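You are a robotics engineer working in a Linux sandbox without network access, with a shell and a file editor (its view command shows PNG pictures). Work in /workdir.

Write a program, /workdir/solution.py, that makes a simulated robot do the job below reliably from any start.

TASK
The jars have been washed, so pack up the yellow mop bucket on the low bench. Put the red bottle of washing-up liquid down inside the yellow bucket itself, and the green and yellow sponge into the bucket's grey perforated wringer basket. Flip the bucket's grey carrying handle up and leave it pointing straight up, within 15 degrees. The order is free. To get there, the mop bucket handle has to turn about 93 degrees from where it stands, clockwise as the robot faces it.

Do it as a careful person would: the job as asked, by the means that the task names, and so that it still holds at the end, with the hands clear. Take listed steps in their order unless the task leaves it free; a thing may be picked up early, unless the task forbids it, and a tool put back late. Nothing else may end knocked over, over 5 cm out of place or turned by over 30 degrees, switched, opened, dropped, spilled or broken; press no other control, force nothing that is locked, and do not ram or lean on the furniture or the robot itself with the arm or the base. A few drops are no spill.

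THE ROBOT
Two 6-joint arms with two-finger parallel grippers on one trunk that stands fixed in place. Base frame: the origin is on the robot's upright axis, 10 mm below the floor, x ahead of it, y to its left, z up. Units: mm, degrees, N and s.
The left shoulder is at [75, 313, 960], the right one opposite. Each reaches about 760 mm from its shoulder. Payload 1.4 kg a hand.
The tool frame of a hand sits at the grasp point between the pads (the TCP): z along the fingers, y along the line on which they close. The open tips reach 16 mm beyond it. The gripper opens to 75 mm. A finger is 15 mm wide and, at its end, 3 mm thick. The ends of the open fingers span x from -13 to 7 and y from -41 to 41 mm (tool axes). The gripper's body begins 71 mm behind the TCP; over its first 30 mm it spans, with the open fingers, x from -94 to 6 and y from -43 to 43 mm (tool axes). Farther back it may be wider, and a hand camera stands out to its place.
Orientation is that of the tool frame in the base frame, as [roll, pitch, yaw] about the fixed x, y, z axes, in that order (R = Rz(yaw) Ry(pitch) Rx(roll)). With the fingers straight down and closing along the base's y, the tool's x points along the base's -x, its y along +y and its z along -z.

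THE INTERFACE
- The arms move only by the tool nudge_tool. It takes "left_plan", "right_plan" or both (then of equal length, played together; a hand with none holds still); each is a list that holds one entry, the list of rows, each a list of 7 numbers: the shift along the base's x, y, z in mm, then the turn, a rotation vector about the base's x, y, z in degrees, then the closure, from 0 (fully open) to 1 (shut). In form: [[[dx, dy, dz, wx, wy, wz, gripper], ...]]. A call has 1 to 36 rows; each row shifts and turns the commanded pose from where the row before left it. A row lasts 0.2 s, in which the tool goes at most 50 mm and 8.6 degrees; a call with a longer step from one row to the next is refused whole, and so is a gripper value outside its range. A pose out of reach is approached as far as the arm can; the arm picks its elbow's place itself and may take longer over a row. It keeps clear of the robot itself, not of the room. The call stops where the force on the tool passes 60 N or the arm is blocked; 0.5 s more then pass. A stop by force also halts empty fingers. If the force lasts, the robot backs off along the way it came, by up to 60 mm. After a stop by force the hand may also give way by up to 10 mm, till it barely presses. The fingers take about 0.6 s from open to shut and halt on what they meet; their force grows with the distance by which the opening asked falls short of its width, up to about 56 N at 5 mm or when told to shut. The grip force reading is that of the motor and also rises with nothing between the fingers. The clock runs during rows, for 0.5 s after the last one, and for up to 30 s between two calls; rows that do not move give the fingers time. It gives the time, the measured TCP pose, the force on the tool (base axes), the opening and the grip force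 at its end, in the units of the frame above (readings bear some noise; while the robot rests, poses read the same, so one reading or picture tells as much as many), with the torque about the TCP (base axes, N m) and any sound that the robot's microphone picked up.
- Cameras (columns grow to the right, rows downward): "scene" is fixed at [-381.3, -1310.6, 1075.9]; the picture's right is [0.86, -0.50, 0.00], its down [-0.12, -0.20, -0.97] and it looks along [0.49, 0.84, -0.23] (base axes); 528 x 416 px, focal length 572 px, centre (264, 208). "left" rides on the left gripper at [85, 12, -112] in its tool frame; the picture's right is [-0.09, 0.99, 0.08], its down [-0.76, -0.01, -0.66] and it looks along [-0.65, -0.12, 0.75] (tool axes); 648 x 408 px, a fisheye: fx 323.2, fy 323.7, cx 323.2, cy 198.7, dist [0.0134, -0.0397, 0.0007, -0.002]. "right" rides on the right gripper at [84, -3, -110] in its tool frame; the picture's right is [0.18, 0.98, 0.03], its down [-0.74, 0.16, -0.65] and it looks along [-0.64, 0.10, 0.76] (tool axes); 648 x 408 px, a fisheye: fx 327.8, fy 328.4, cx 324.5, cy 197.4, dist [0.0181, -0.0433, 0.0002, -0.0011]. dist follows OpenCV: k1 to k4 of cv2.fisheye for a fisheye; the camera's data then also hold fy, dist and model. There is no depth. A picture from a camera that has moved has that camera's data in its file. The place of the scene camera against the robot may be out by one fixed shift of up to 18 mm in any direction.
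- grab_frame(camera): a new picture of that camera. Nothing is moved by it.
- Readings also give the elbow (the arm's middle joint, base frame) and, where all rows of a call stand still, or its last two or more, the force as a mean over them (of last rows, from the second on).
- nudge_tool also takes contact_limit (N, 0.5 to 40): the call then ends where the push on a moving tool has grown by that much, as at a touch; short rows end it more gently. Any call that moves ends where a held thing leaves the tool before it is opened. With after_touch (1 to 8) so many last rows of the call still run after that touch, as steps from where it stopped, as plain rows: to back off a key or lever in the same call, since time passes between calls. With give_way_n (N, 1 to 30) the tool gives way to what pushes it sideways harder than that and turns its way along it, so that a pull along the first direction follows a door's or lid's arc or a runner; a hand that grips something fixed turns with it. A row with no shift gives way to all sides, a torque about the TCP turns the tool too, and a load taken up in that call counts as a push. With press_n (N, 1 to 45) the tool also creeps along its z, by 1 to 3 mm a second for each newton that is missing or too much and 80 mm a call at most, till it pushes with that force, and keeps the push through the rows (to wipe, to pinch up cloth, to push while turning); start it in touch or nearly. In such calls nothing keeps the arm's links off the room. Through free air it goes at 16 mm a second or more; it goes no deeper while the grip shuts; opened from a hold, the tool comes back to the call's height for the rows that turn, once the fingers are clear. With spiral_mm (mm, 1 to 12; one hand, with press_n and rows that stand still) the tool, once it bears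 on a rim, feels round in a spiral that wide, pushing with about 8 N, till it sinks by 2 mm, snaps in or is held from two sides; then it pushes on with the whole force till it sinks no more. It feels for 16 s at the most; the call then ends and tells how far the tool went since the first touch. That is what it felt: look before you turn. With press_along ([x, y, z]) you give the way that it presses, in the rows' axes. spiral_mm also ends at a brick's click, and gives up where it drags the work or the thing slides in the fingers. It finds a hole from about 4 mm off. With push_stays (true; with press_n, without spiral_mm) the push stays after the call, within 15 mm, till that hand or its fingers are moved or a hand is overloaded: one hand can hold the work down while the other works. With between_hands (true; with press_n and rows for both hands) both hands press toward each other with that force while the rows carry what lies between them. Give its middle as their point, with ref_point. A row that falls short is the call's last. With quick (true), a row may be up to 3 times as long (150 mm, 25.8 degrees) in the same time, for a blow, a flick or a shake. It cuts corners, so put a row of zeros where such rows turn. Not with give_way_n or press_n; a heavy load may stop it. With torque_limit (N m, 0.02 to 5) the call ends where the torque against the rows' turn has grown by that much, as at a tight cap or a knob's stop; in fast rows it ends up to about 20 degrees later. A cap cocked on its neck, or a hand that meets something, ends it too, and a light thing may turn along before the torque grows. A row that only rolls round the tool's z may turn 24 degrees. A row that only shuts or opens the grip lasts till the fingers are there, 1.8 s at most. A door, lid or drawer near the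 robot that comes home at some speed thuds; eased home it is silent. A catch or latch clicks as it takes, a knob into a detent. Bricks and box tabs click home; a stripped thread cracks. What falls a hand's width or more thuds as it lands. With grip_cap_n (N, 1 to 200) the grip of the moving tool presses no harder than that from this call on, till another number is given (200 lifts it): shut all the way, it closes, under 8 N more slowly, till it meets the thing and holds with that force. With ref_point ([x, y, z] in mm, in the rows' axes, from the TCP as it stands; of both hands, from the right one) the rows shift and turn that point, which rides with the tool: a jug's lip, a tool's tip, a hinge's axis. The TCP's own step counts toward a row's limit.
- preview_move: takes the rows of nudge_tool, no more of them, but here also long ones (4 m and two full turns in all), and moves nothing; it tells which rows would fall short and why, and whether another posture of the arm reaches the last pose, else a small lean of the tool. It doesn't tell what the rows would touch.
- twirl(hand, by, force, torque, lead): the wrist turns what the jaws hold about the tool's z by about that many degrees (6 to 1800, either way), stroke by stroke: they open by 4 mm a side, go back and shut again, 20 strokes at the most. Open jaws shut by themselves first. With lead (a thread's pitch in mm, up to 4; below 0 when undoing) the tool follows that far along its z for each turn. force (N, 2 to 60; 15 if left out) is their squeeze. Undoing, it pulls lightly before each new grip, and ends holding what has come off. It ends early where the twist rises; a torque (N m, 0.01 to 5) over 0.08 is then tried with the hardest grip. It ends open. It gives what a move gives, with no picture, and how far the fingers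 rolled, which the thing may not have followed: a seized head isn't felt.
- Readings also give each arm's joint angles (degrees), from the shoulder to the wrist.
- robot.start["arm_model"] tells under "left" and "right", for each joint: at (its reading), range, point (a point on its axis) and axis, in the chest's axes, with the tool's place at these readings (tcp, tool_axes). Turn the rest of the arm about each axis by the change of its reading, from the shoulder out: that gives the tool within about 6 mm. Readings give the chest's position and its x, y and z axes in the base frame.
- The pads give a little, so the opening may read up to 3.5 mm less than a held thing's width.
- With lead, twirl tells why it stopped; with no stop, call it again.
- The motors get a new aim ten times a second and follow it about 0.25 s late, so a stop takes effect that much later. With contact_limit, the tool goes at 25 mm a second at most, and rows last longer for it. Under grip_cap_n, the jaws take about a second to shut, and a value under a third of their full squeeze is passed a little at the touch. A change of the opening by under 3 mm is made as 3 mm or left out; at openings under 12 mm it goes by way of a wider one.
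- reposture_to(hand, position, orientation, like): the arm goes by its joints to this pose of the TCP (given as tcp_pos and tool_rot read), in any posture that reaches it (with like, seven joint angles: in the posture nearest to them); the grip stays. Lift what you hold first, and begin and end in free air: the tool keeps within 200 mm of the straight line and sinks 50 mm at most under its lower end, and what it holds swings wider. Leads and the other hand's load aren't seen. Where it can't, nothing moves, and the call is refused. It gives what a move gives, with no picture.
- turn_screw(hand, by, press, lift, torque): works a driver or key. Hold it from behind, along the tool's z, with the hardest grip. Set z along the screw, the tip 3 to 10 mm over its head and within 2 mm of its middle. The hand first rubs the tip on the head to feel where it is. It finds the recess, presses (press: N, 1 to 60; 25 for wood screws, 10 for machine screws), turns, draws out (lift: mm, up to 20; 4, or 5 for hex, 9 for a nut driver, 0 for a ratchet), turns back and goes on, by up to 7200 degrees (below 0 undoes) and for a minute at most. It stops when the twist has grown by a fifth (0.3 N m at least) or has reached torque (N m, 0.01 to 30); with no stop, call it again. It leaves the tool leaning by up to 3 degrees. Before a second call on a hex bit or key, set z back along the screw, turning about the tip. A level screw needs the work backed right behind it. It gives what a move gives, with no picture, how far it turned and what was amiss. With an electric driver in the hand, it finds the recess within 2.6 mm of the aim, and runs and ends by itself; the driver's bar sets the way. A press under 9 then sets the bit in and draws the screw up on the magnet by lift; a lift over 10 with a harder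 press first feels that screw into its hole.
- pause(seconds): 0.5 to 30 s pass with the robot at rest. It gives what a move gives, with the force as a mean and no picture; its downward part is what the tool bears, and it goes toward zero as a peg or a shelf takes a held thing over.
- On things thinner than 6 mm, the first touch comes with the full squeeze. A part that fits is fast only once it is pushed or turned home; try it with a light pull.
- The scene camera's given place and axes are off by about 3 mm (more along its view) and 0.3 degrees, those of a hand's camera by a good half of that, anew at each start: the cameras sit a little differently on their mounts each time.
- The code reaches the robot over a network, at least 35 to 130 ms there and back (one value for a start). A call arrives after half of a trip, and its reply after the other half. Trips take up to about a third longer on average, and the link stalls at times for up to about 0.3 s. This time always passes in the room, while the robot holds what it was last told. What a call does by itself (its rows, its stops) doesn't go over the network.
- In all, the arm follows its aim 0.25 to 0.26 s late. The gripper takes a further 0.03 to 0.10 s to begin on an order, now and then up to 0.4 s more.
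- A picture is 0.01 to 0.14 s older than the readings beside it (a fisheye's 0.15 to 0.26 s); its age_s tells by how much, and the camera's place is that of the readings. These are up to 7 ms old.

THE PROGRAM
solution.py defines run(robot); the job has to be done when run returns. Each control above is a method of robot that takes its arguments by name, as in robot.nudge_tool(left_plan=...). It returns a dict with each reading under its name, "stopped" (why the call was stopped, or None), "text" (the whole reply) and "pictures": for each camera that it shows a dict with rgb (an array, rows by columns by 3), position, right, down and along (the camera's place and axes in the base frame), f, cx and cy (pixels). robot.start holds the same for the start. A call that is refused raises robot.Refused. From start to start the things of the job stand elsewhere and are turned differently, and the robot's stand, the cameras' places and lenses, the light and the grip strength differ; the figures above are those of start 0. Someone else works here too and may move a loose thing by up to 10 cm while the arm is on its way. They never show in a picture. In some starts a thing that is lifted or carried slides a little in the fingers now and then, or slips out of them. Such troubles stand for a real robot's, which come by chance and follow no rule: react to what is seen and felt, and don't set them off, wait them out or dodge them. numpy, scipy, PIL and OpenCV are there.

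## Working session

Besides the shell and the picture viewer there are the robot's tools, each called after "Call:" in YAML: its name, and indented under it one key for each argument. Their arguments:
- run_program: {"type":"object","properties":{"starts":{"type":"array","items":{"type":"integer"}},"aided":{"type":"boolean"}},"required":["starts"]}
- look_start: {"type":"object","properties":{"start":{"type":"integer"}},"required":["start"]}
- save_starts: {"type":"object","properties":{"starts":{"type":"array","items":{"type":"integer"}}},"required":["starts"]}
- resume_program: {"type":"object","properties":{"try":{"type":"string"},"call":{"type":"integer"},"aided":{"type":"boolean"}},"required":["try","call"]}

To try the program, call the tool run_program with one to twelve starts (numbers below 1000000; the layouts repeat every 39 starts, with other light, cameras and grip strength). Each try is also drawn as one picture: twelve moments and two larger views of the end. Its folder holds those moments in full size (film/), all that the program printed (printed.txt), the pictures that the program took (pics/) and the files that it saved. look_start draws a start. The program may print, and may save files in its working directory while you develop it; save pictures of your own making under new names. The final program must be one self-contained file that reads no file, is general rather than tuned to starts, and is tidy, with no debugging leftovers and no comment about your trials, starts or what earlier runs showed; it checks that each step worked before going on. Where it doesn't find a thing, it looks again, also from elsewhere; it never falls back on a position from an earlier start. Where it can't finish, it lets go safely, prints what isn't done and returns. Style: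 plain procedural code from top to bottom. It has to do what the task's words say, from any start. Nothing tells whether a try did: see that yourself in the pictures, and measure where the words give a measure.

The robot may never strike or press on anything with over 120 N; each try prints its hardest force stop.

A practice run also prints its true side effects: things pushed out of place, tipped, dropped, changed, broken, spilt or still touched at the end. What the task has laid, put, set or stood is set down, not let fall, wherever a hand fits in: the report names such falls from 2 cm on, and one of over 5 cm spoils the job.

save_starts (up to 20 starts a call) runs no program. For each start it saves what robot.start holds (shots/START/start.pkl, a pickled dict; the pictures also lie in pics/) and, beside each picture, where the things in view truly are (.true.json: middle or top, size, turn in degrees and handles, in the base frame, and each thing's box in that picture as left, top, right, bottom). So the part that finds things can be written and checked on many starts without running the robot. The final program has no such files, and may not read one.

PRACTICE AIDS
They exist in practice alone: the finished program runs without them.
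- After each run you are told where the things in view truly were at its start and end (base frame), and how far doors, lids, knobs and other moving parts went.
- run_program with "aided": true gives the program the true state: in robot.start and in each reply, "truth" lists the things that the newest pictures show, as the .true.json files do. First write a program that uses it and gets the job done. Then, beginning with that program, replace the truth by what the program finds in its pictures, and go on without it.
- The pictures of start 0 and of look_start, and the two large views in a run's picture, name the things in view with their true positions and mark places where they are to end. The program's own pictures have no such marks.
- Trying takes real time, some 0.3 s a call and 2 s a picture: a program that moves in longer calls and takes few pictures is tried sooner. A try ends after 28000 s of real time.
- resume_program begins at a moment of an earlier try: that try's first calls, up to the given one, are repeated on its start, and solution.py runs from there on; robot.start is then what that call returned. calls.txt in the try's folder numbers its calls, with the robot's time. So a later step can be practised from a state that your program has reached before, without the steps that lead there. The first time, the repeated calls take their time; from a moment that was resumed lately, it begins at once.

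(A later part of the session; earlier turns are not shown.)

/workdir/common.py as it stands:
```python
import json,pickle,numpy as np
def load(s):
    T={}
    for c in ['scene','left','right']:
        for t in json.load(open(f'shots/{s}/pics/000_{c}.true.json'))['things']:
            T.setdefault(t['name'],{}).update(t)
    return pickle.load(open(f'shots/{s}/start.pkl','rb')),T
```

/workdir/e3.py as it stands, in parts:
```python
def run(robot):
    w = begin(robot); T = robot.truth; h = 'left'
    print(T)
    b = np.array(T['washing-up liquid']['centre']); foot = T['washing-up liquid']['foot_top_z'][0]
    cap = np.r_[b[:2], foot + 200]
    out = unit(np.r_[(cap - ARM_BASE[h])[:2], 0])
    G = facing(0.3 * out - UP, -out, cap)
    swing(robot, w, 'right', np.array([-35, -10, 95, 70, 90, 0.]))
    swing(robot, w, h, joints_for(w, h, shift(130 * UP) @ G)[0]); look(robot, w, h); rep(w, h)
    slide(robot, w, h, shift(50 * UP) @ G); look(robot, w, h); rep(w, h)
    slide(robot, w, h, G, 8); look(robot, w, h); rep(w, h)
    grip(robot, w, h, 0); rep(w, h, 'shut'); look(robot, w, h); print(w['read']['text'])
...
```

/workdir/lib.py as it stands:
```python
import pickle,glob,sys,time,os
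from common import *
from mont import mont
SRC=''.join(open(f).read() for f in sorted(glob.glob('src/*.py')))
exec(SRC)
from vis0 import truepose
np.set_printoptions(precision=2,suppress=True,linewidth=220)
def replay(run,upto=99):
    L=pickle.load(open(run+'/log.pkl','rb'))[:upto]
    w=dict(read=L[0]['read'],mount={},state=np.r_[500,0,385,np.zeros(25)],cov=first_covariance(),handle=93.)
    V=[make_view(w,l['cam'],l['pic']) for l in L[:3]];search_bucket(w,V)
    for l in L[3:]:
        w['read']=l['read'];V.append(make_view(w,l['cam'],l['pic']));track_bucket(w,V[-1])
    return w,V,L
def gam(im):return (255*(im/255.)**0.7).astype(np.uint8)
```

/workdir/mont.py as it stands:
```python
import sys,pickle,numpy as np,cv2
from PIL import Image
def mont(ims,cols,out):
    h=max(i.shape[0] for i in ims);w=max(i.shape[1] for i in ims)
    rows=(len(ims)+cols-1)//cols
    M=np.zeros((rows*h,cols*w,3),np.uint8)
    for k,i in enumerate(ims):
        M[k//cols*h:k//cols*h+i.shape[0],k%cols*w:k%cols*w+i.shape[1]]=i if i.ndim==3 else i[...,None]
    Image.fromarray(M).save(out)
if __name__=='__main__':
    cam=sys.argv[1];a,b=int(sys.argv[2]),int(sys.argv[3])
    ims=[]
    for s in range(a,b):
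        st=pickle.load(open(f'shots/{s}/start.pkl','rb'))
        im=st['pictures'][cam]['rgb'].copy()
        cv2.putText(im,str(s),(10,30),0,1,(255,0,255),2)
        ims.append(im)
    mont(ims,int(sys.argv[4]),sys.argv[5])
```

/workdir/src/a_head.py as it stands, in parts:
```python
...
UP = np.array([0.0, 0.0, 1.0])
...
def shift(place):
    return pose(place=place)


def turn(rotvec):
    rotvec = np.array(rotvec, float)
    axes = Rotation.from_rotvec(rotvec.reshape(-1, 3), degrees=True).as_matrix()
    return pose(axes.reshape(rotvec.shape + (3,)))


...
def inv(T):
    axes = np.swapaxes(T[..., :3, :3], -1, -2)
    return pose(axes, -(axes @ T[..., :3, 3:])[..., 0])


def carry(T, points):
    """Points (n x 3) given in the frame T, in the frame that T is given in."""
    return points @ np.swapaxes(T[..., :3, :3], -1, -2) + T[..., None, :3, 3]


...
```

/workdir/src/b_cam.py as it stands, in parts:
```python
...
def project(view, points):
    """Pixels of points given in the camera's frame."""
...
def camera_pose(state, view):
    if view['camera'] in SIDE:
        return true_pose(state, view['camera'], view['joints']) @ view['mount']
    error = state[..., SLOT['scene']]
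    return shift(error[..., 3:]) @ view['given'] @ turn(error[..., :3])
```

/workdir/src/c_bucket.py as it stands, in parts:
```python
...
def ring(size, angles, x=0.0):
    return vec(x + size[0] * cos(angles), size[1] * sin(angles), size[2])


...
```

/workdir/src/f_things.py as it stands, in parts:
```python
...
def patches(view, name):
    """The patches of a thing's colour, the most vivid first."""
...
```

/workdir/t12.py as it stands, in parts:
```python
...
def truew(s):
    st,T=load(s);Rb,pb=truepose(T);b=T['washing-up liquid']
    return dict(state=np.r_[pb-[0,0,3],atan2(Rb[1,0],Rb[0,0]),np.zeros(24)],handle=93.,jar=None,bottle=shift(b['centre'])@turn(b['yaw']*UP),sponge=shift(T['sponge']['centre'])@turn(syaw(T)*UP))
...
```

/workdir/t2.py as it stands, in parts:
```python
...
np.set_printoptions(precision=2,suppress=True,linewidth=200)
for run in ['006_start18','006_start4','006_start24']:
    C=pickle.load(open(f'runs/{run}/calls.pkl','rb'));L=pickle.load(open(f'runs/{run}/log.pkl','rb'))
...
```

View /workdir/v/a.png

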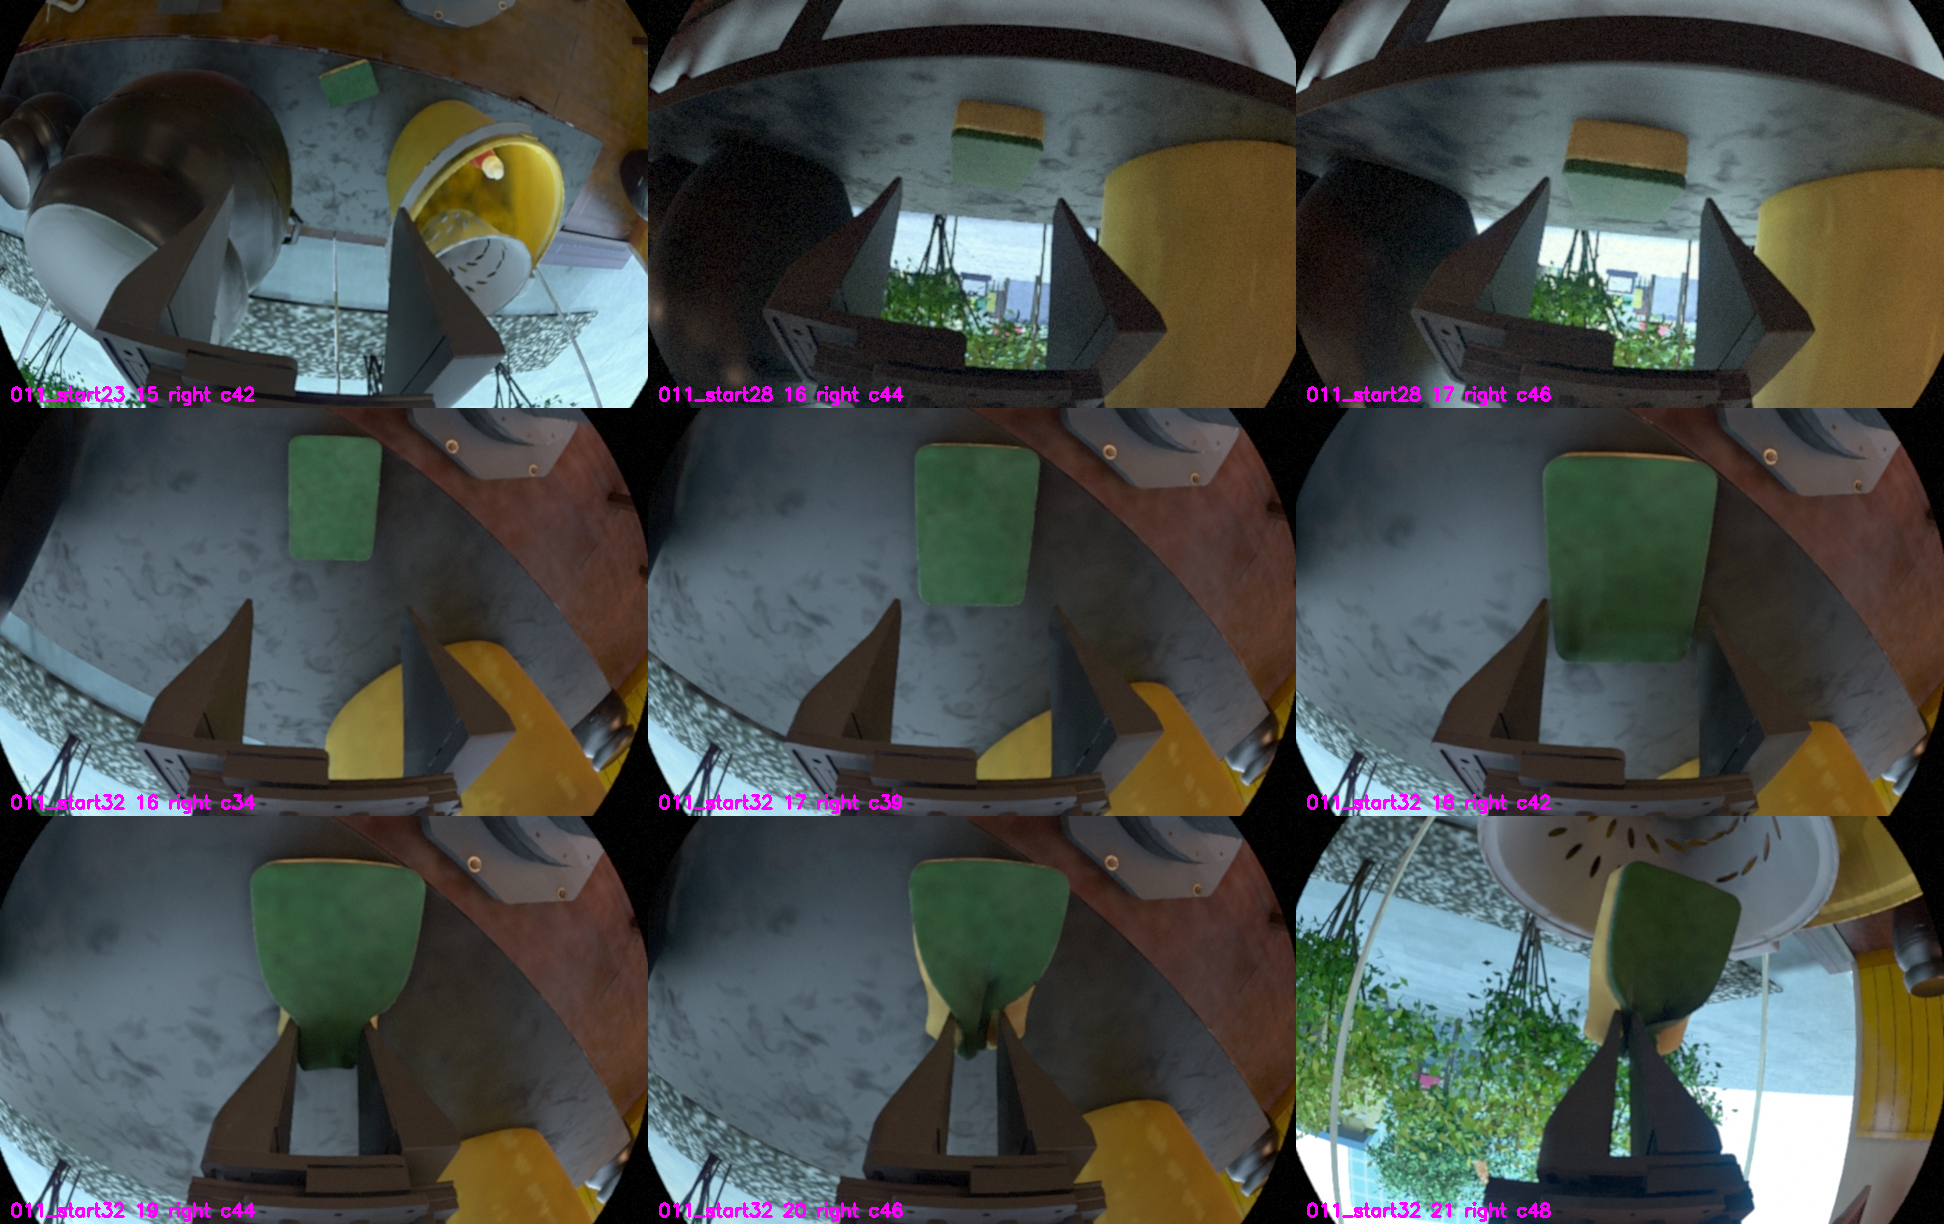

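```bash
cd /workdir && export OMP_NUM_THREADS=1 OPENBLAS_NUM_THREADS=1 && cat > t13.py <<'E'
from lib import *
ims=[]
for r,idx in (('011_start23',[-1]),('011_start28',[-1]),('010_start15',[4])):
    w,V,L=replay('runs/'+r)
    for i in idx:
        v=V[i];ims+=[gam(v['rgb']),cv2.applyColorMap(np.clip((v['sponge']+.1)*510,0,255).astype(np.uint8),cv2.COLORMAP_JET)[...,::-1],(v['yellow']*255).astype(np.uint8)]
L=pickle.load(open('runs/011_start32/log.pkl','rb'))
ims+=[gam(L[i]['pic']['rgb']) for i in (6,7,9)]
mont(ims,3,'v/a.png')
E
python t13.py
```

```text
(no output)
```

View /workdir/v/a.png

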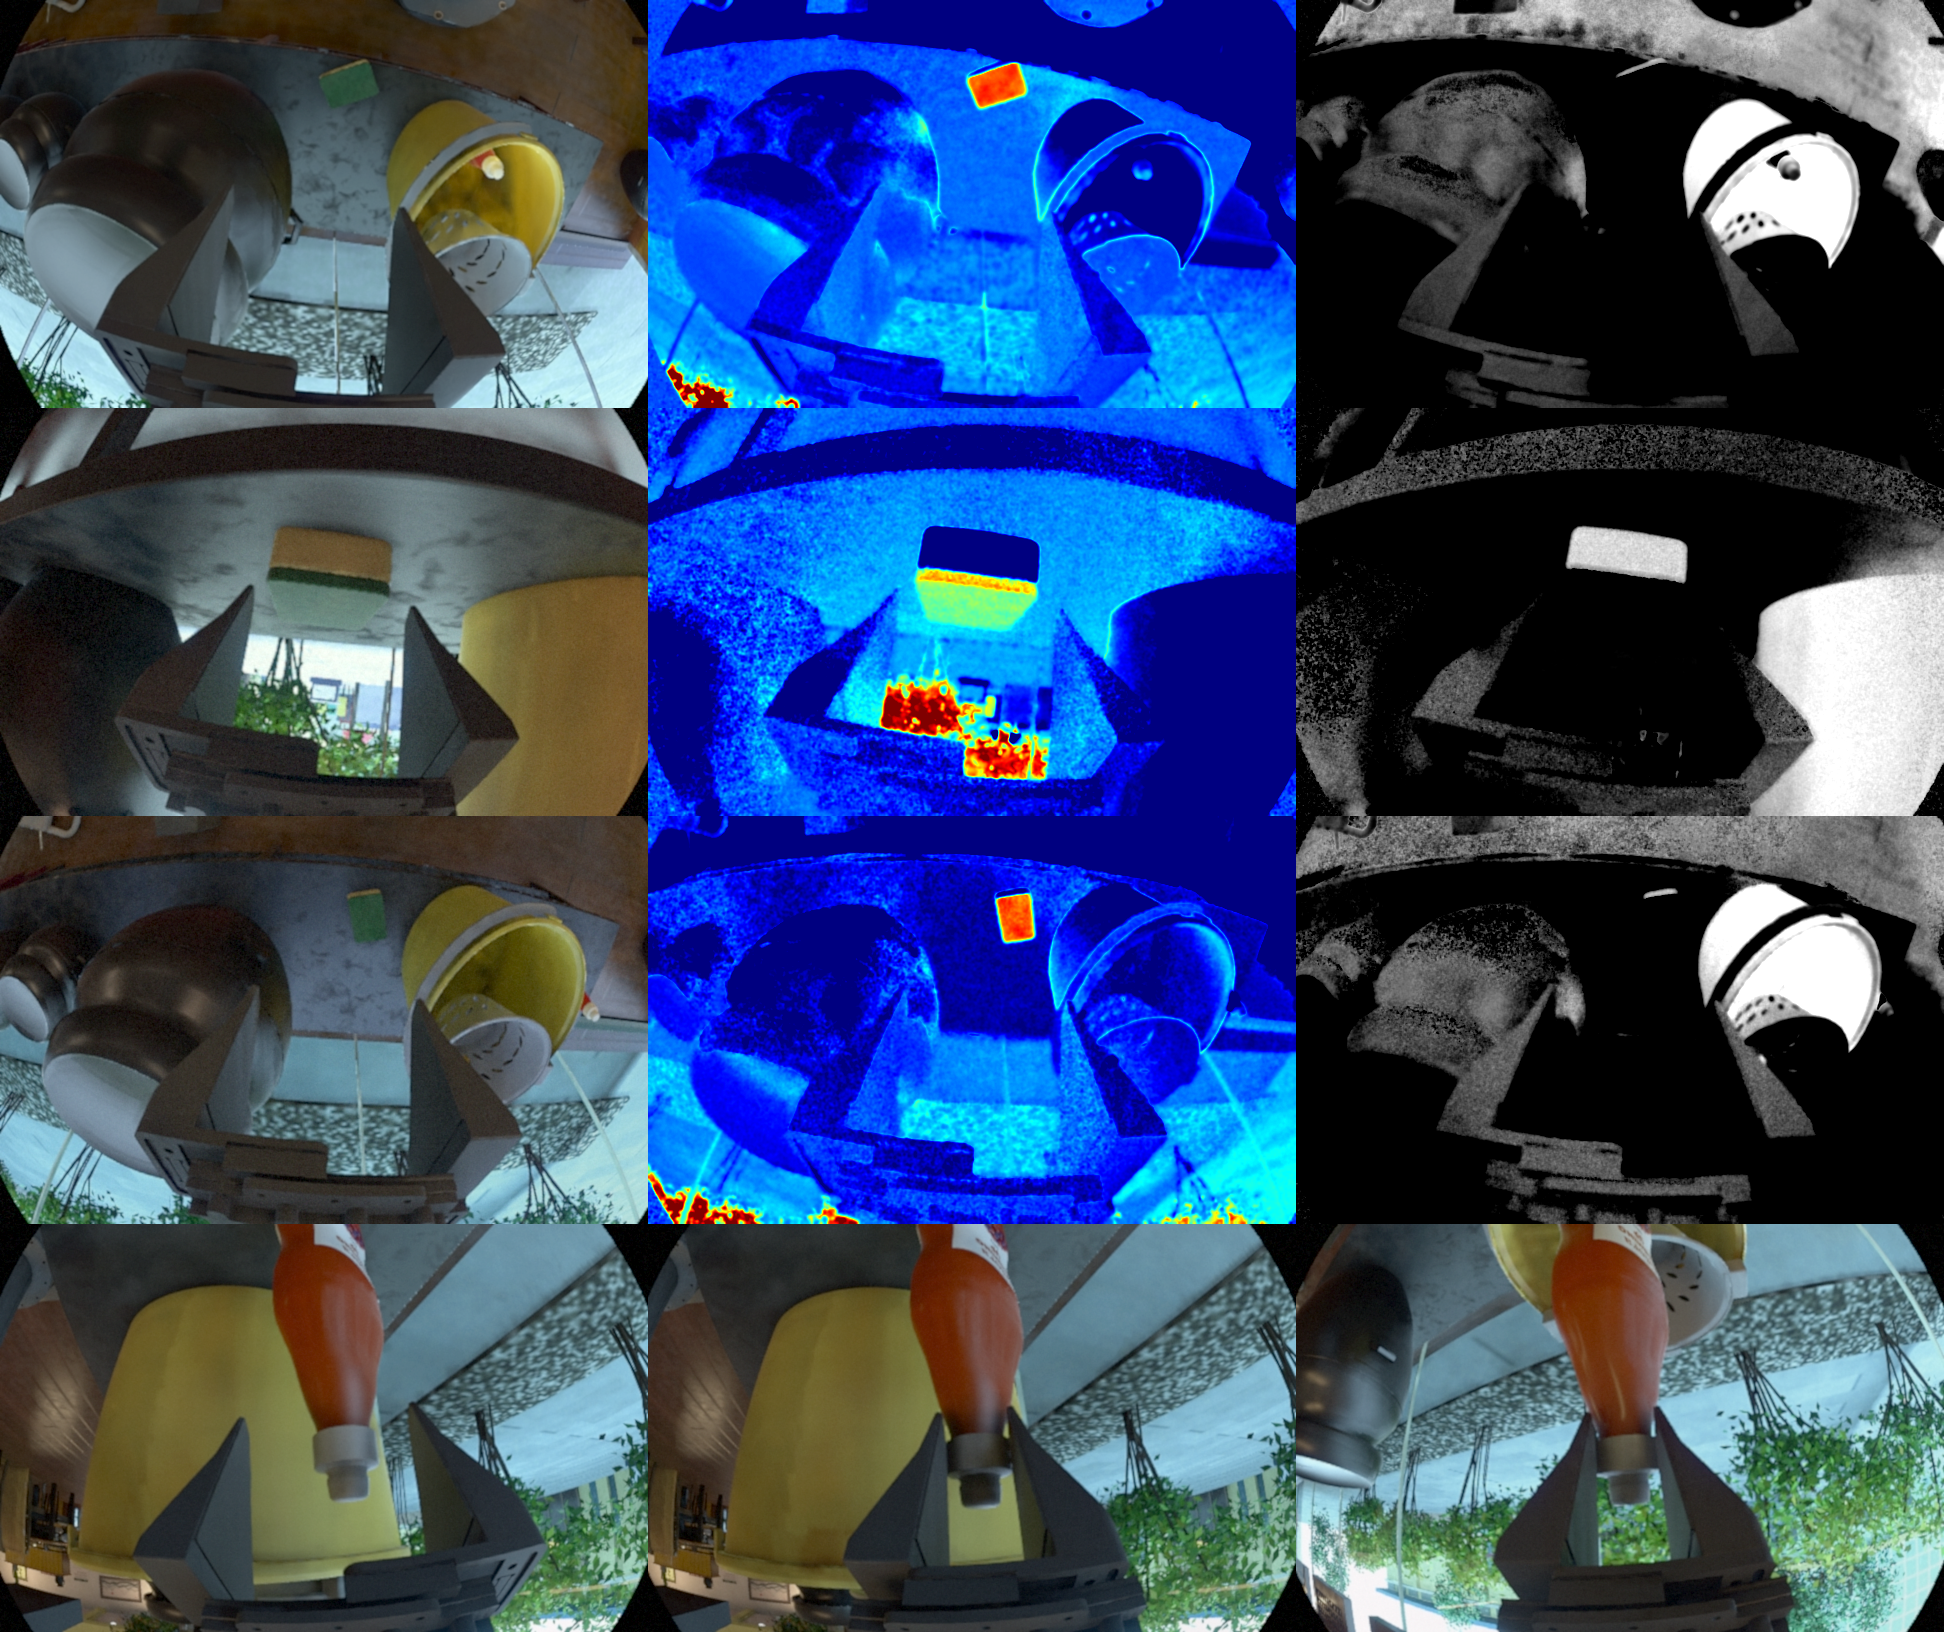

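```bash
cd /workdir && export OMP_NUM_THREADS=1 OPENBLAS_NUM_THREADS=1 && cat > t14.py <<'E'
from lib import *
from scipy.optimize import least_squares
D=[]
for r,idx in (('011_start23',[3,4,5,6]),('011_start28',[3,4,5,6]),('011_start32',[3,4,5,6]),('006_start24',[3,4]),('006_start4',[3,4]),('006_start18',[3,4])):
    w,V,L=replay('runs/'+r,max(idx)+1);t=L[0]['truth']['washing-up liquid']
    for i in idx:
        v=V[i];eye=inv(camera_pose(w['state'],v));p=next(patches(v,'bottle'));lev=np.percentile(v['bottle'][p[:,1],p[:,0]],75)
        m=np.clip((v['bottle']/lev-0.5)/.2,0,1)
        D.append((r,v,eye,m,shift(np.r_[t['centre'][:2],t['foot_top_z'][0]])@turn(t['yaw']*UP)))
R=sorted({d[0] for d in D})
Z=np.array([0,15,45,85,112,132,150,168,180,192.])
def prof(x): return np.c_[x[:10],x[10:20],Z]
def draw(d,x):
    r,v,eye,m,B=d;T=eye@shift(x[20+3*R.index(r):23+3*R.index(r)])@B;P=prof(x)
    im=np.zeros((408*3,648*3),np.uint8)
    def fill(rs,val): cv2.fillConvexPoly(im,cv2.convexHull(np.round((project(v,carry(T,np.vstack([ring(s,np.arange(0,360,15)) for s in rs])))*3+1)*16).astype(np.int32)),val,8,4)
    for k in range(9): fill(P[k:k+2],250)
    fill([(15,15,192),(15,15,211)],0)
    a=cv2.resize(im,(648,408),interpolation=cv2.INTER_AREA)/250.
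    im[:]=0;fill([(30,21,10),(30,21,112)],1)
    return a,cv2.dilate(im[1::3,1::3],np.ones((7,7)))
x0=np.r_[36,39,39,36,37,38,33,25,18,14, 22,25,25,23,24,24,22,18,15,14,np.zeros(3*len(R))]
Z0=[cv2.dilate((d[3]>.5).astype(np.uint8),np.ones((41,41)))*d[1]['free']>0 for d in D]
def res(x,s):
    o=[(x[:20]-x0[:20])*.15,[3*(x[:10].max()-39),3*(x[10:20].max()-25)]]
    for d,z in zip(D,Z0):
        a,lab=draw(d,x);e=a-d[3];e[(lab>0)&(e>0)]*=0.15
        o.append(cv2.GaussianBlur(e,(0,0),s)[z][::3])
    return np.concatenate(o)
x=x0.copy()
for s in (5,3,2,1.5,1.5):
    r0=res(x,s);J=np.array([(res(x+.7*e,s)-r0)/.7 for e in np.eye(len(x))]).T
    x-=np.linalg.solve(J.T@J+.05*np.eye(len(x)),J.T@r0);print(r0@r0)
print(prof(x).T,x[20:].reshape(-1,3))
mont([np.dstack([d[3],draw(d,x)[0],draw(d,x)[0]])[:260,200:460]*255 for d in D],6,'v/a.png')
E
time python t14.py
```

```text
1722.0379521781958
940.22271246414
976.0688318459281
1081.2506167209267
1075.7959796231592
[[ 37.06  38.59  39.55  33.82  39.53  37.98  28.8   19.52   3.29   9.91]
 [ 21.82  23.39  20.87  22.49  25.45  24.27  18.84  17.06  14.8    4.6 ]
 [  0.    15.    45.    85.   112.   132.   150.   168.   180.   192.  ]] [[ 5.04 -0.62  1.37]
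 [-4.71  1.43  3.11]
 [ 0.78  1.16  4.28]
 [-6.2   4.65  6.38]
 [-0.08  6.96 12.27]
 [-5.66  6.91  4.06]]
real	0m30.969s
user	0m31.899s
sys	0m1.480s
```

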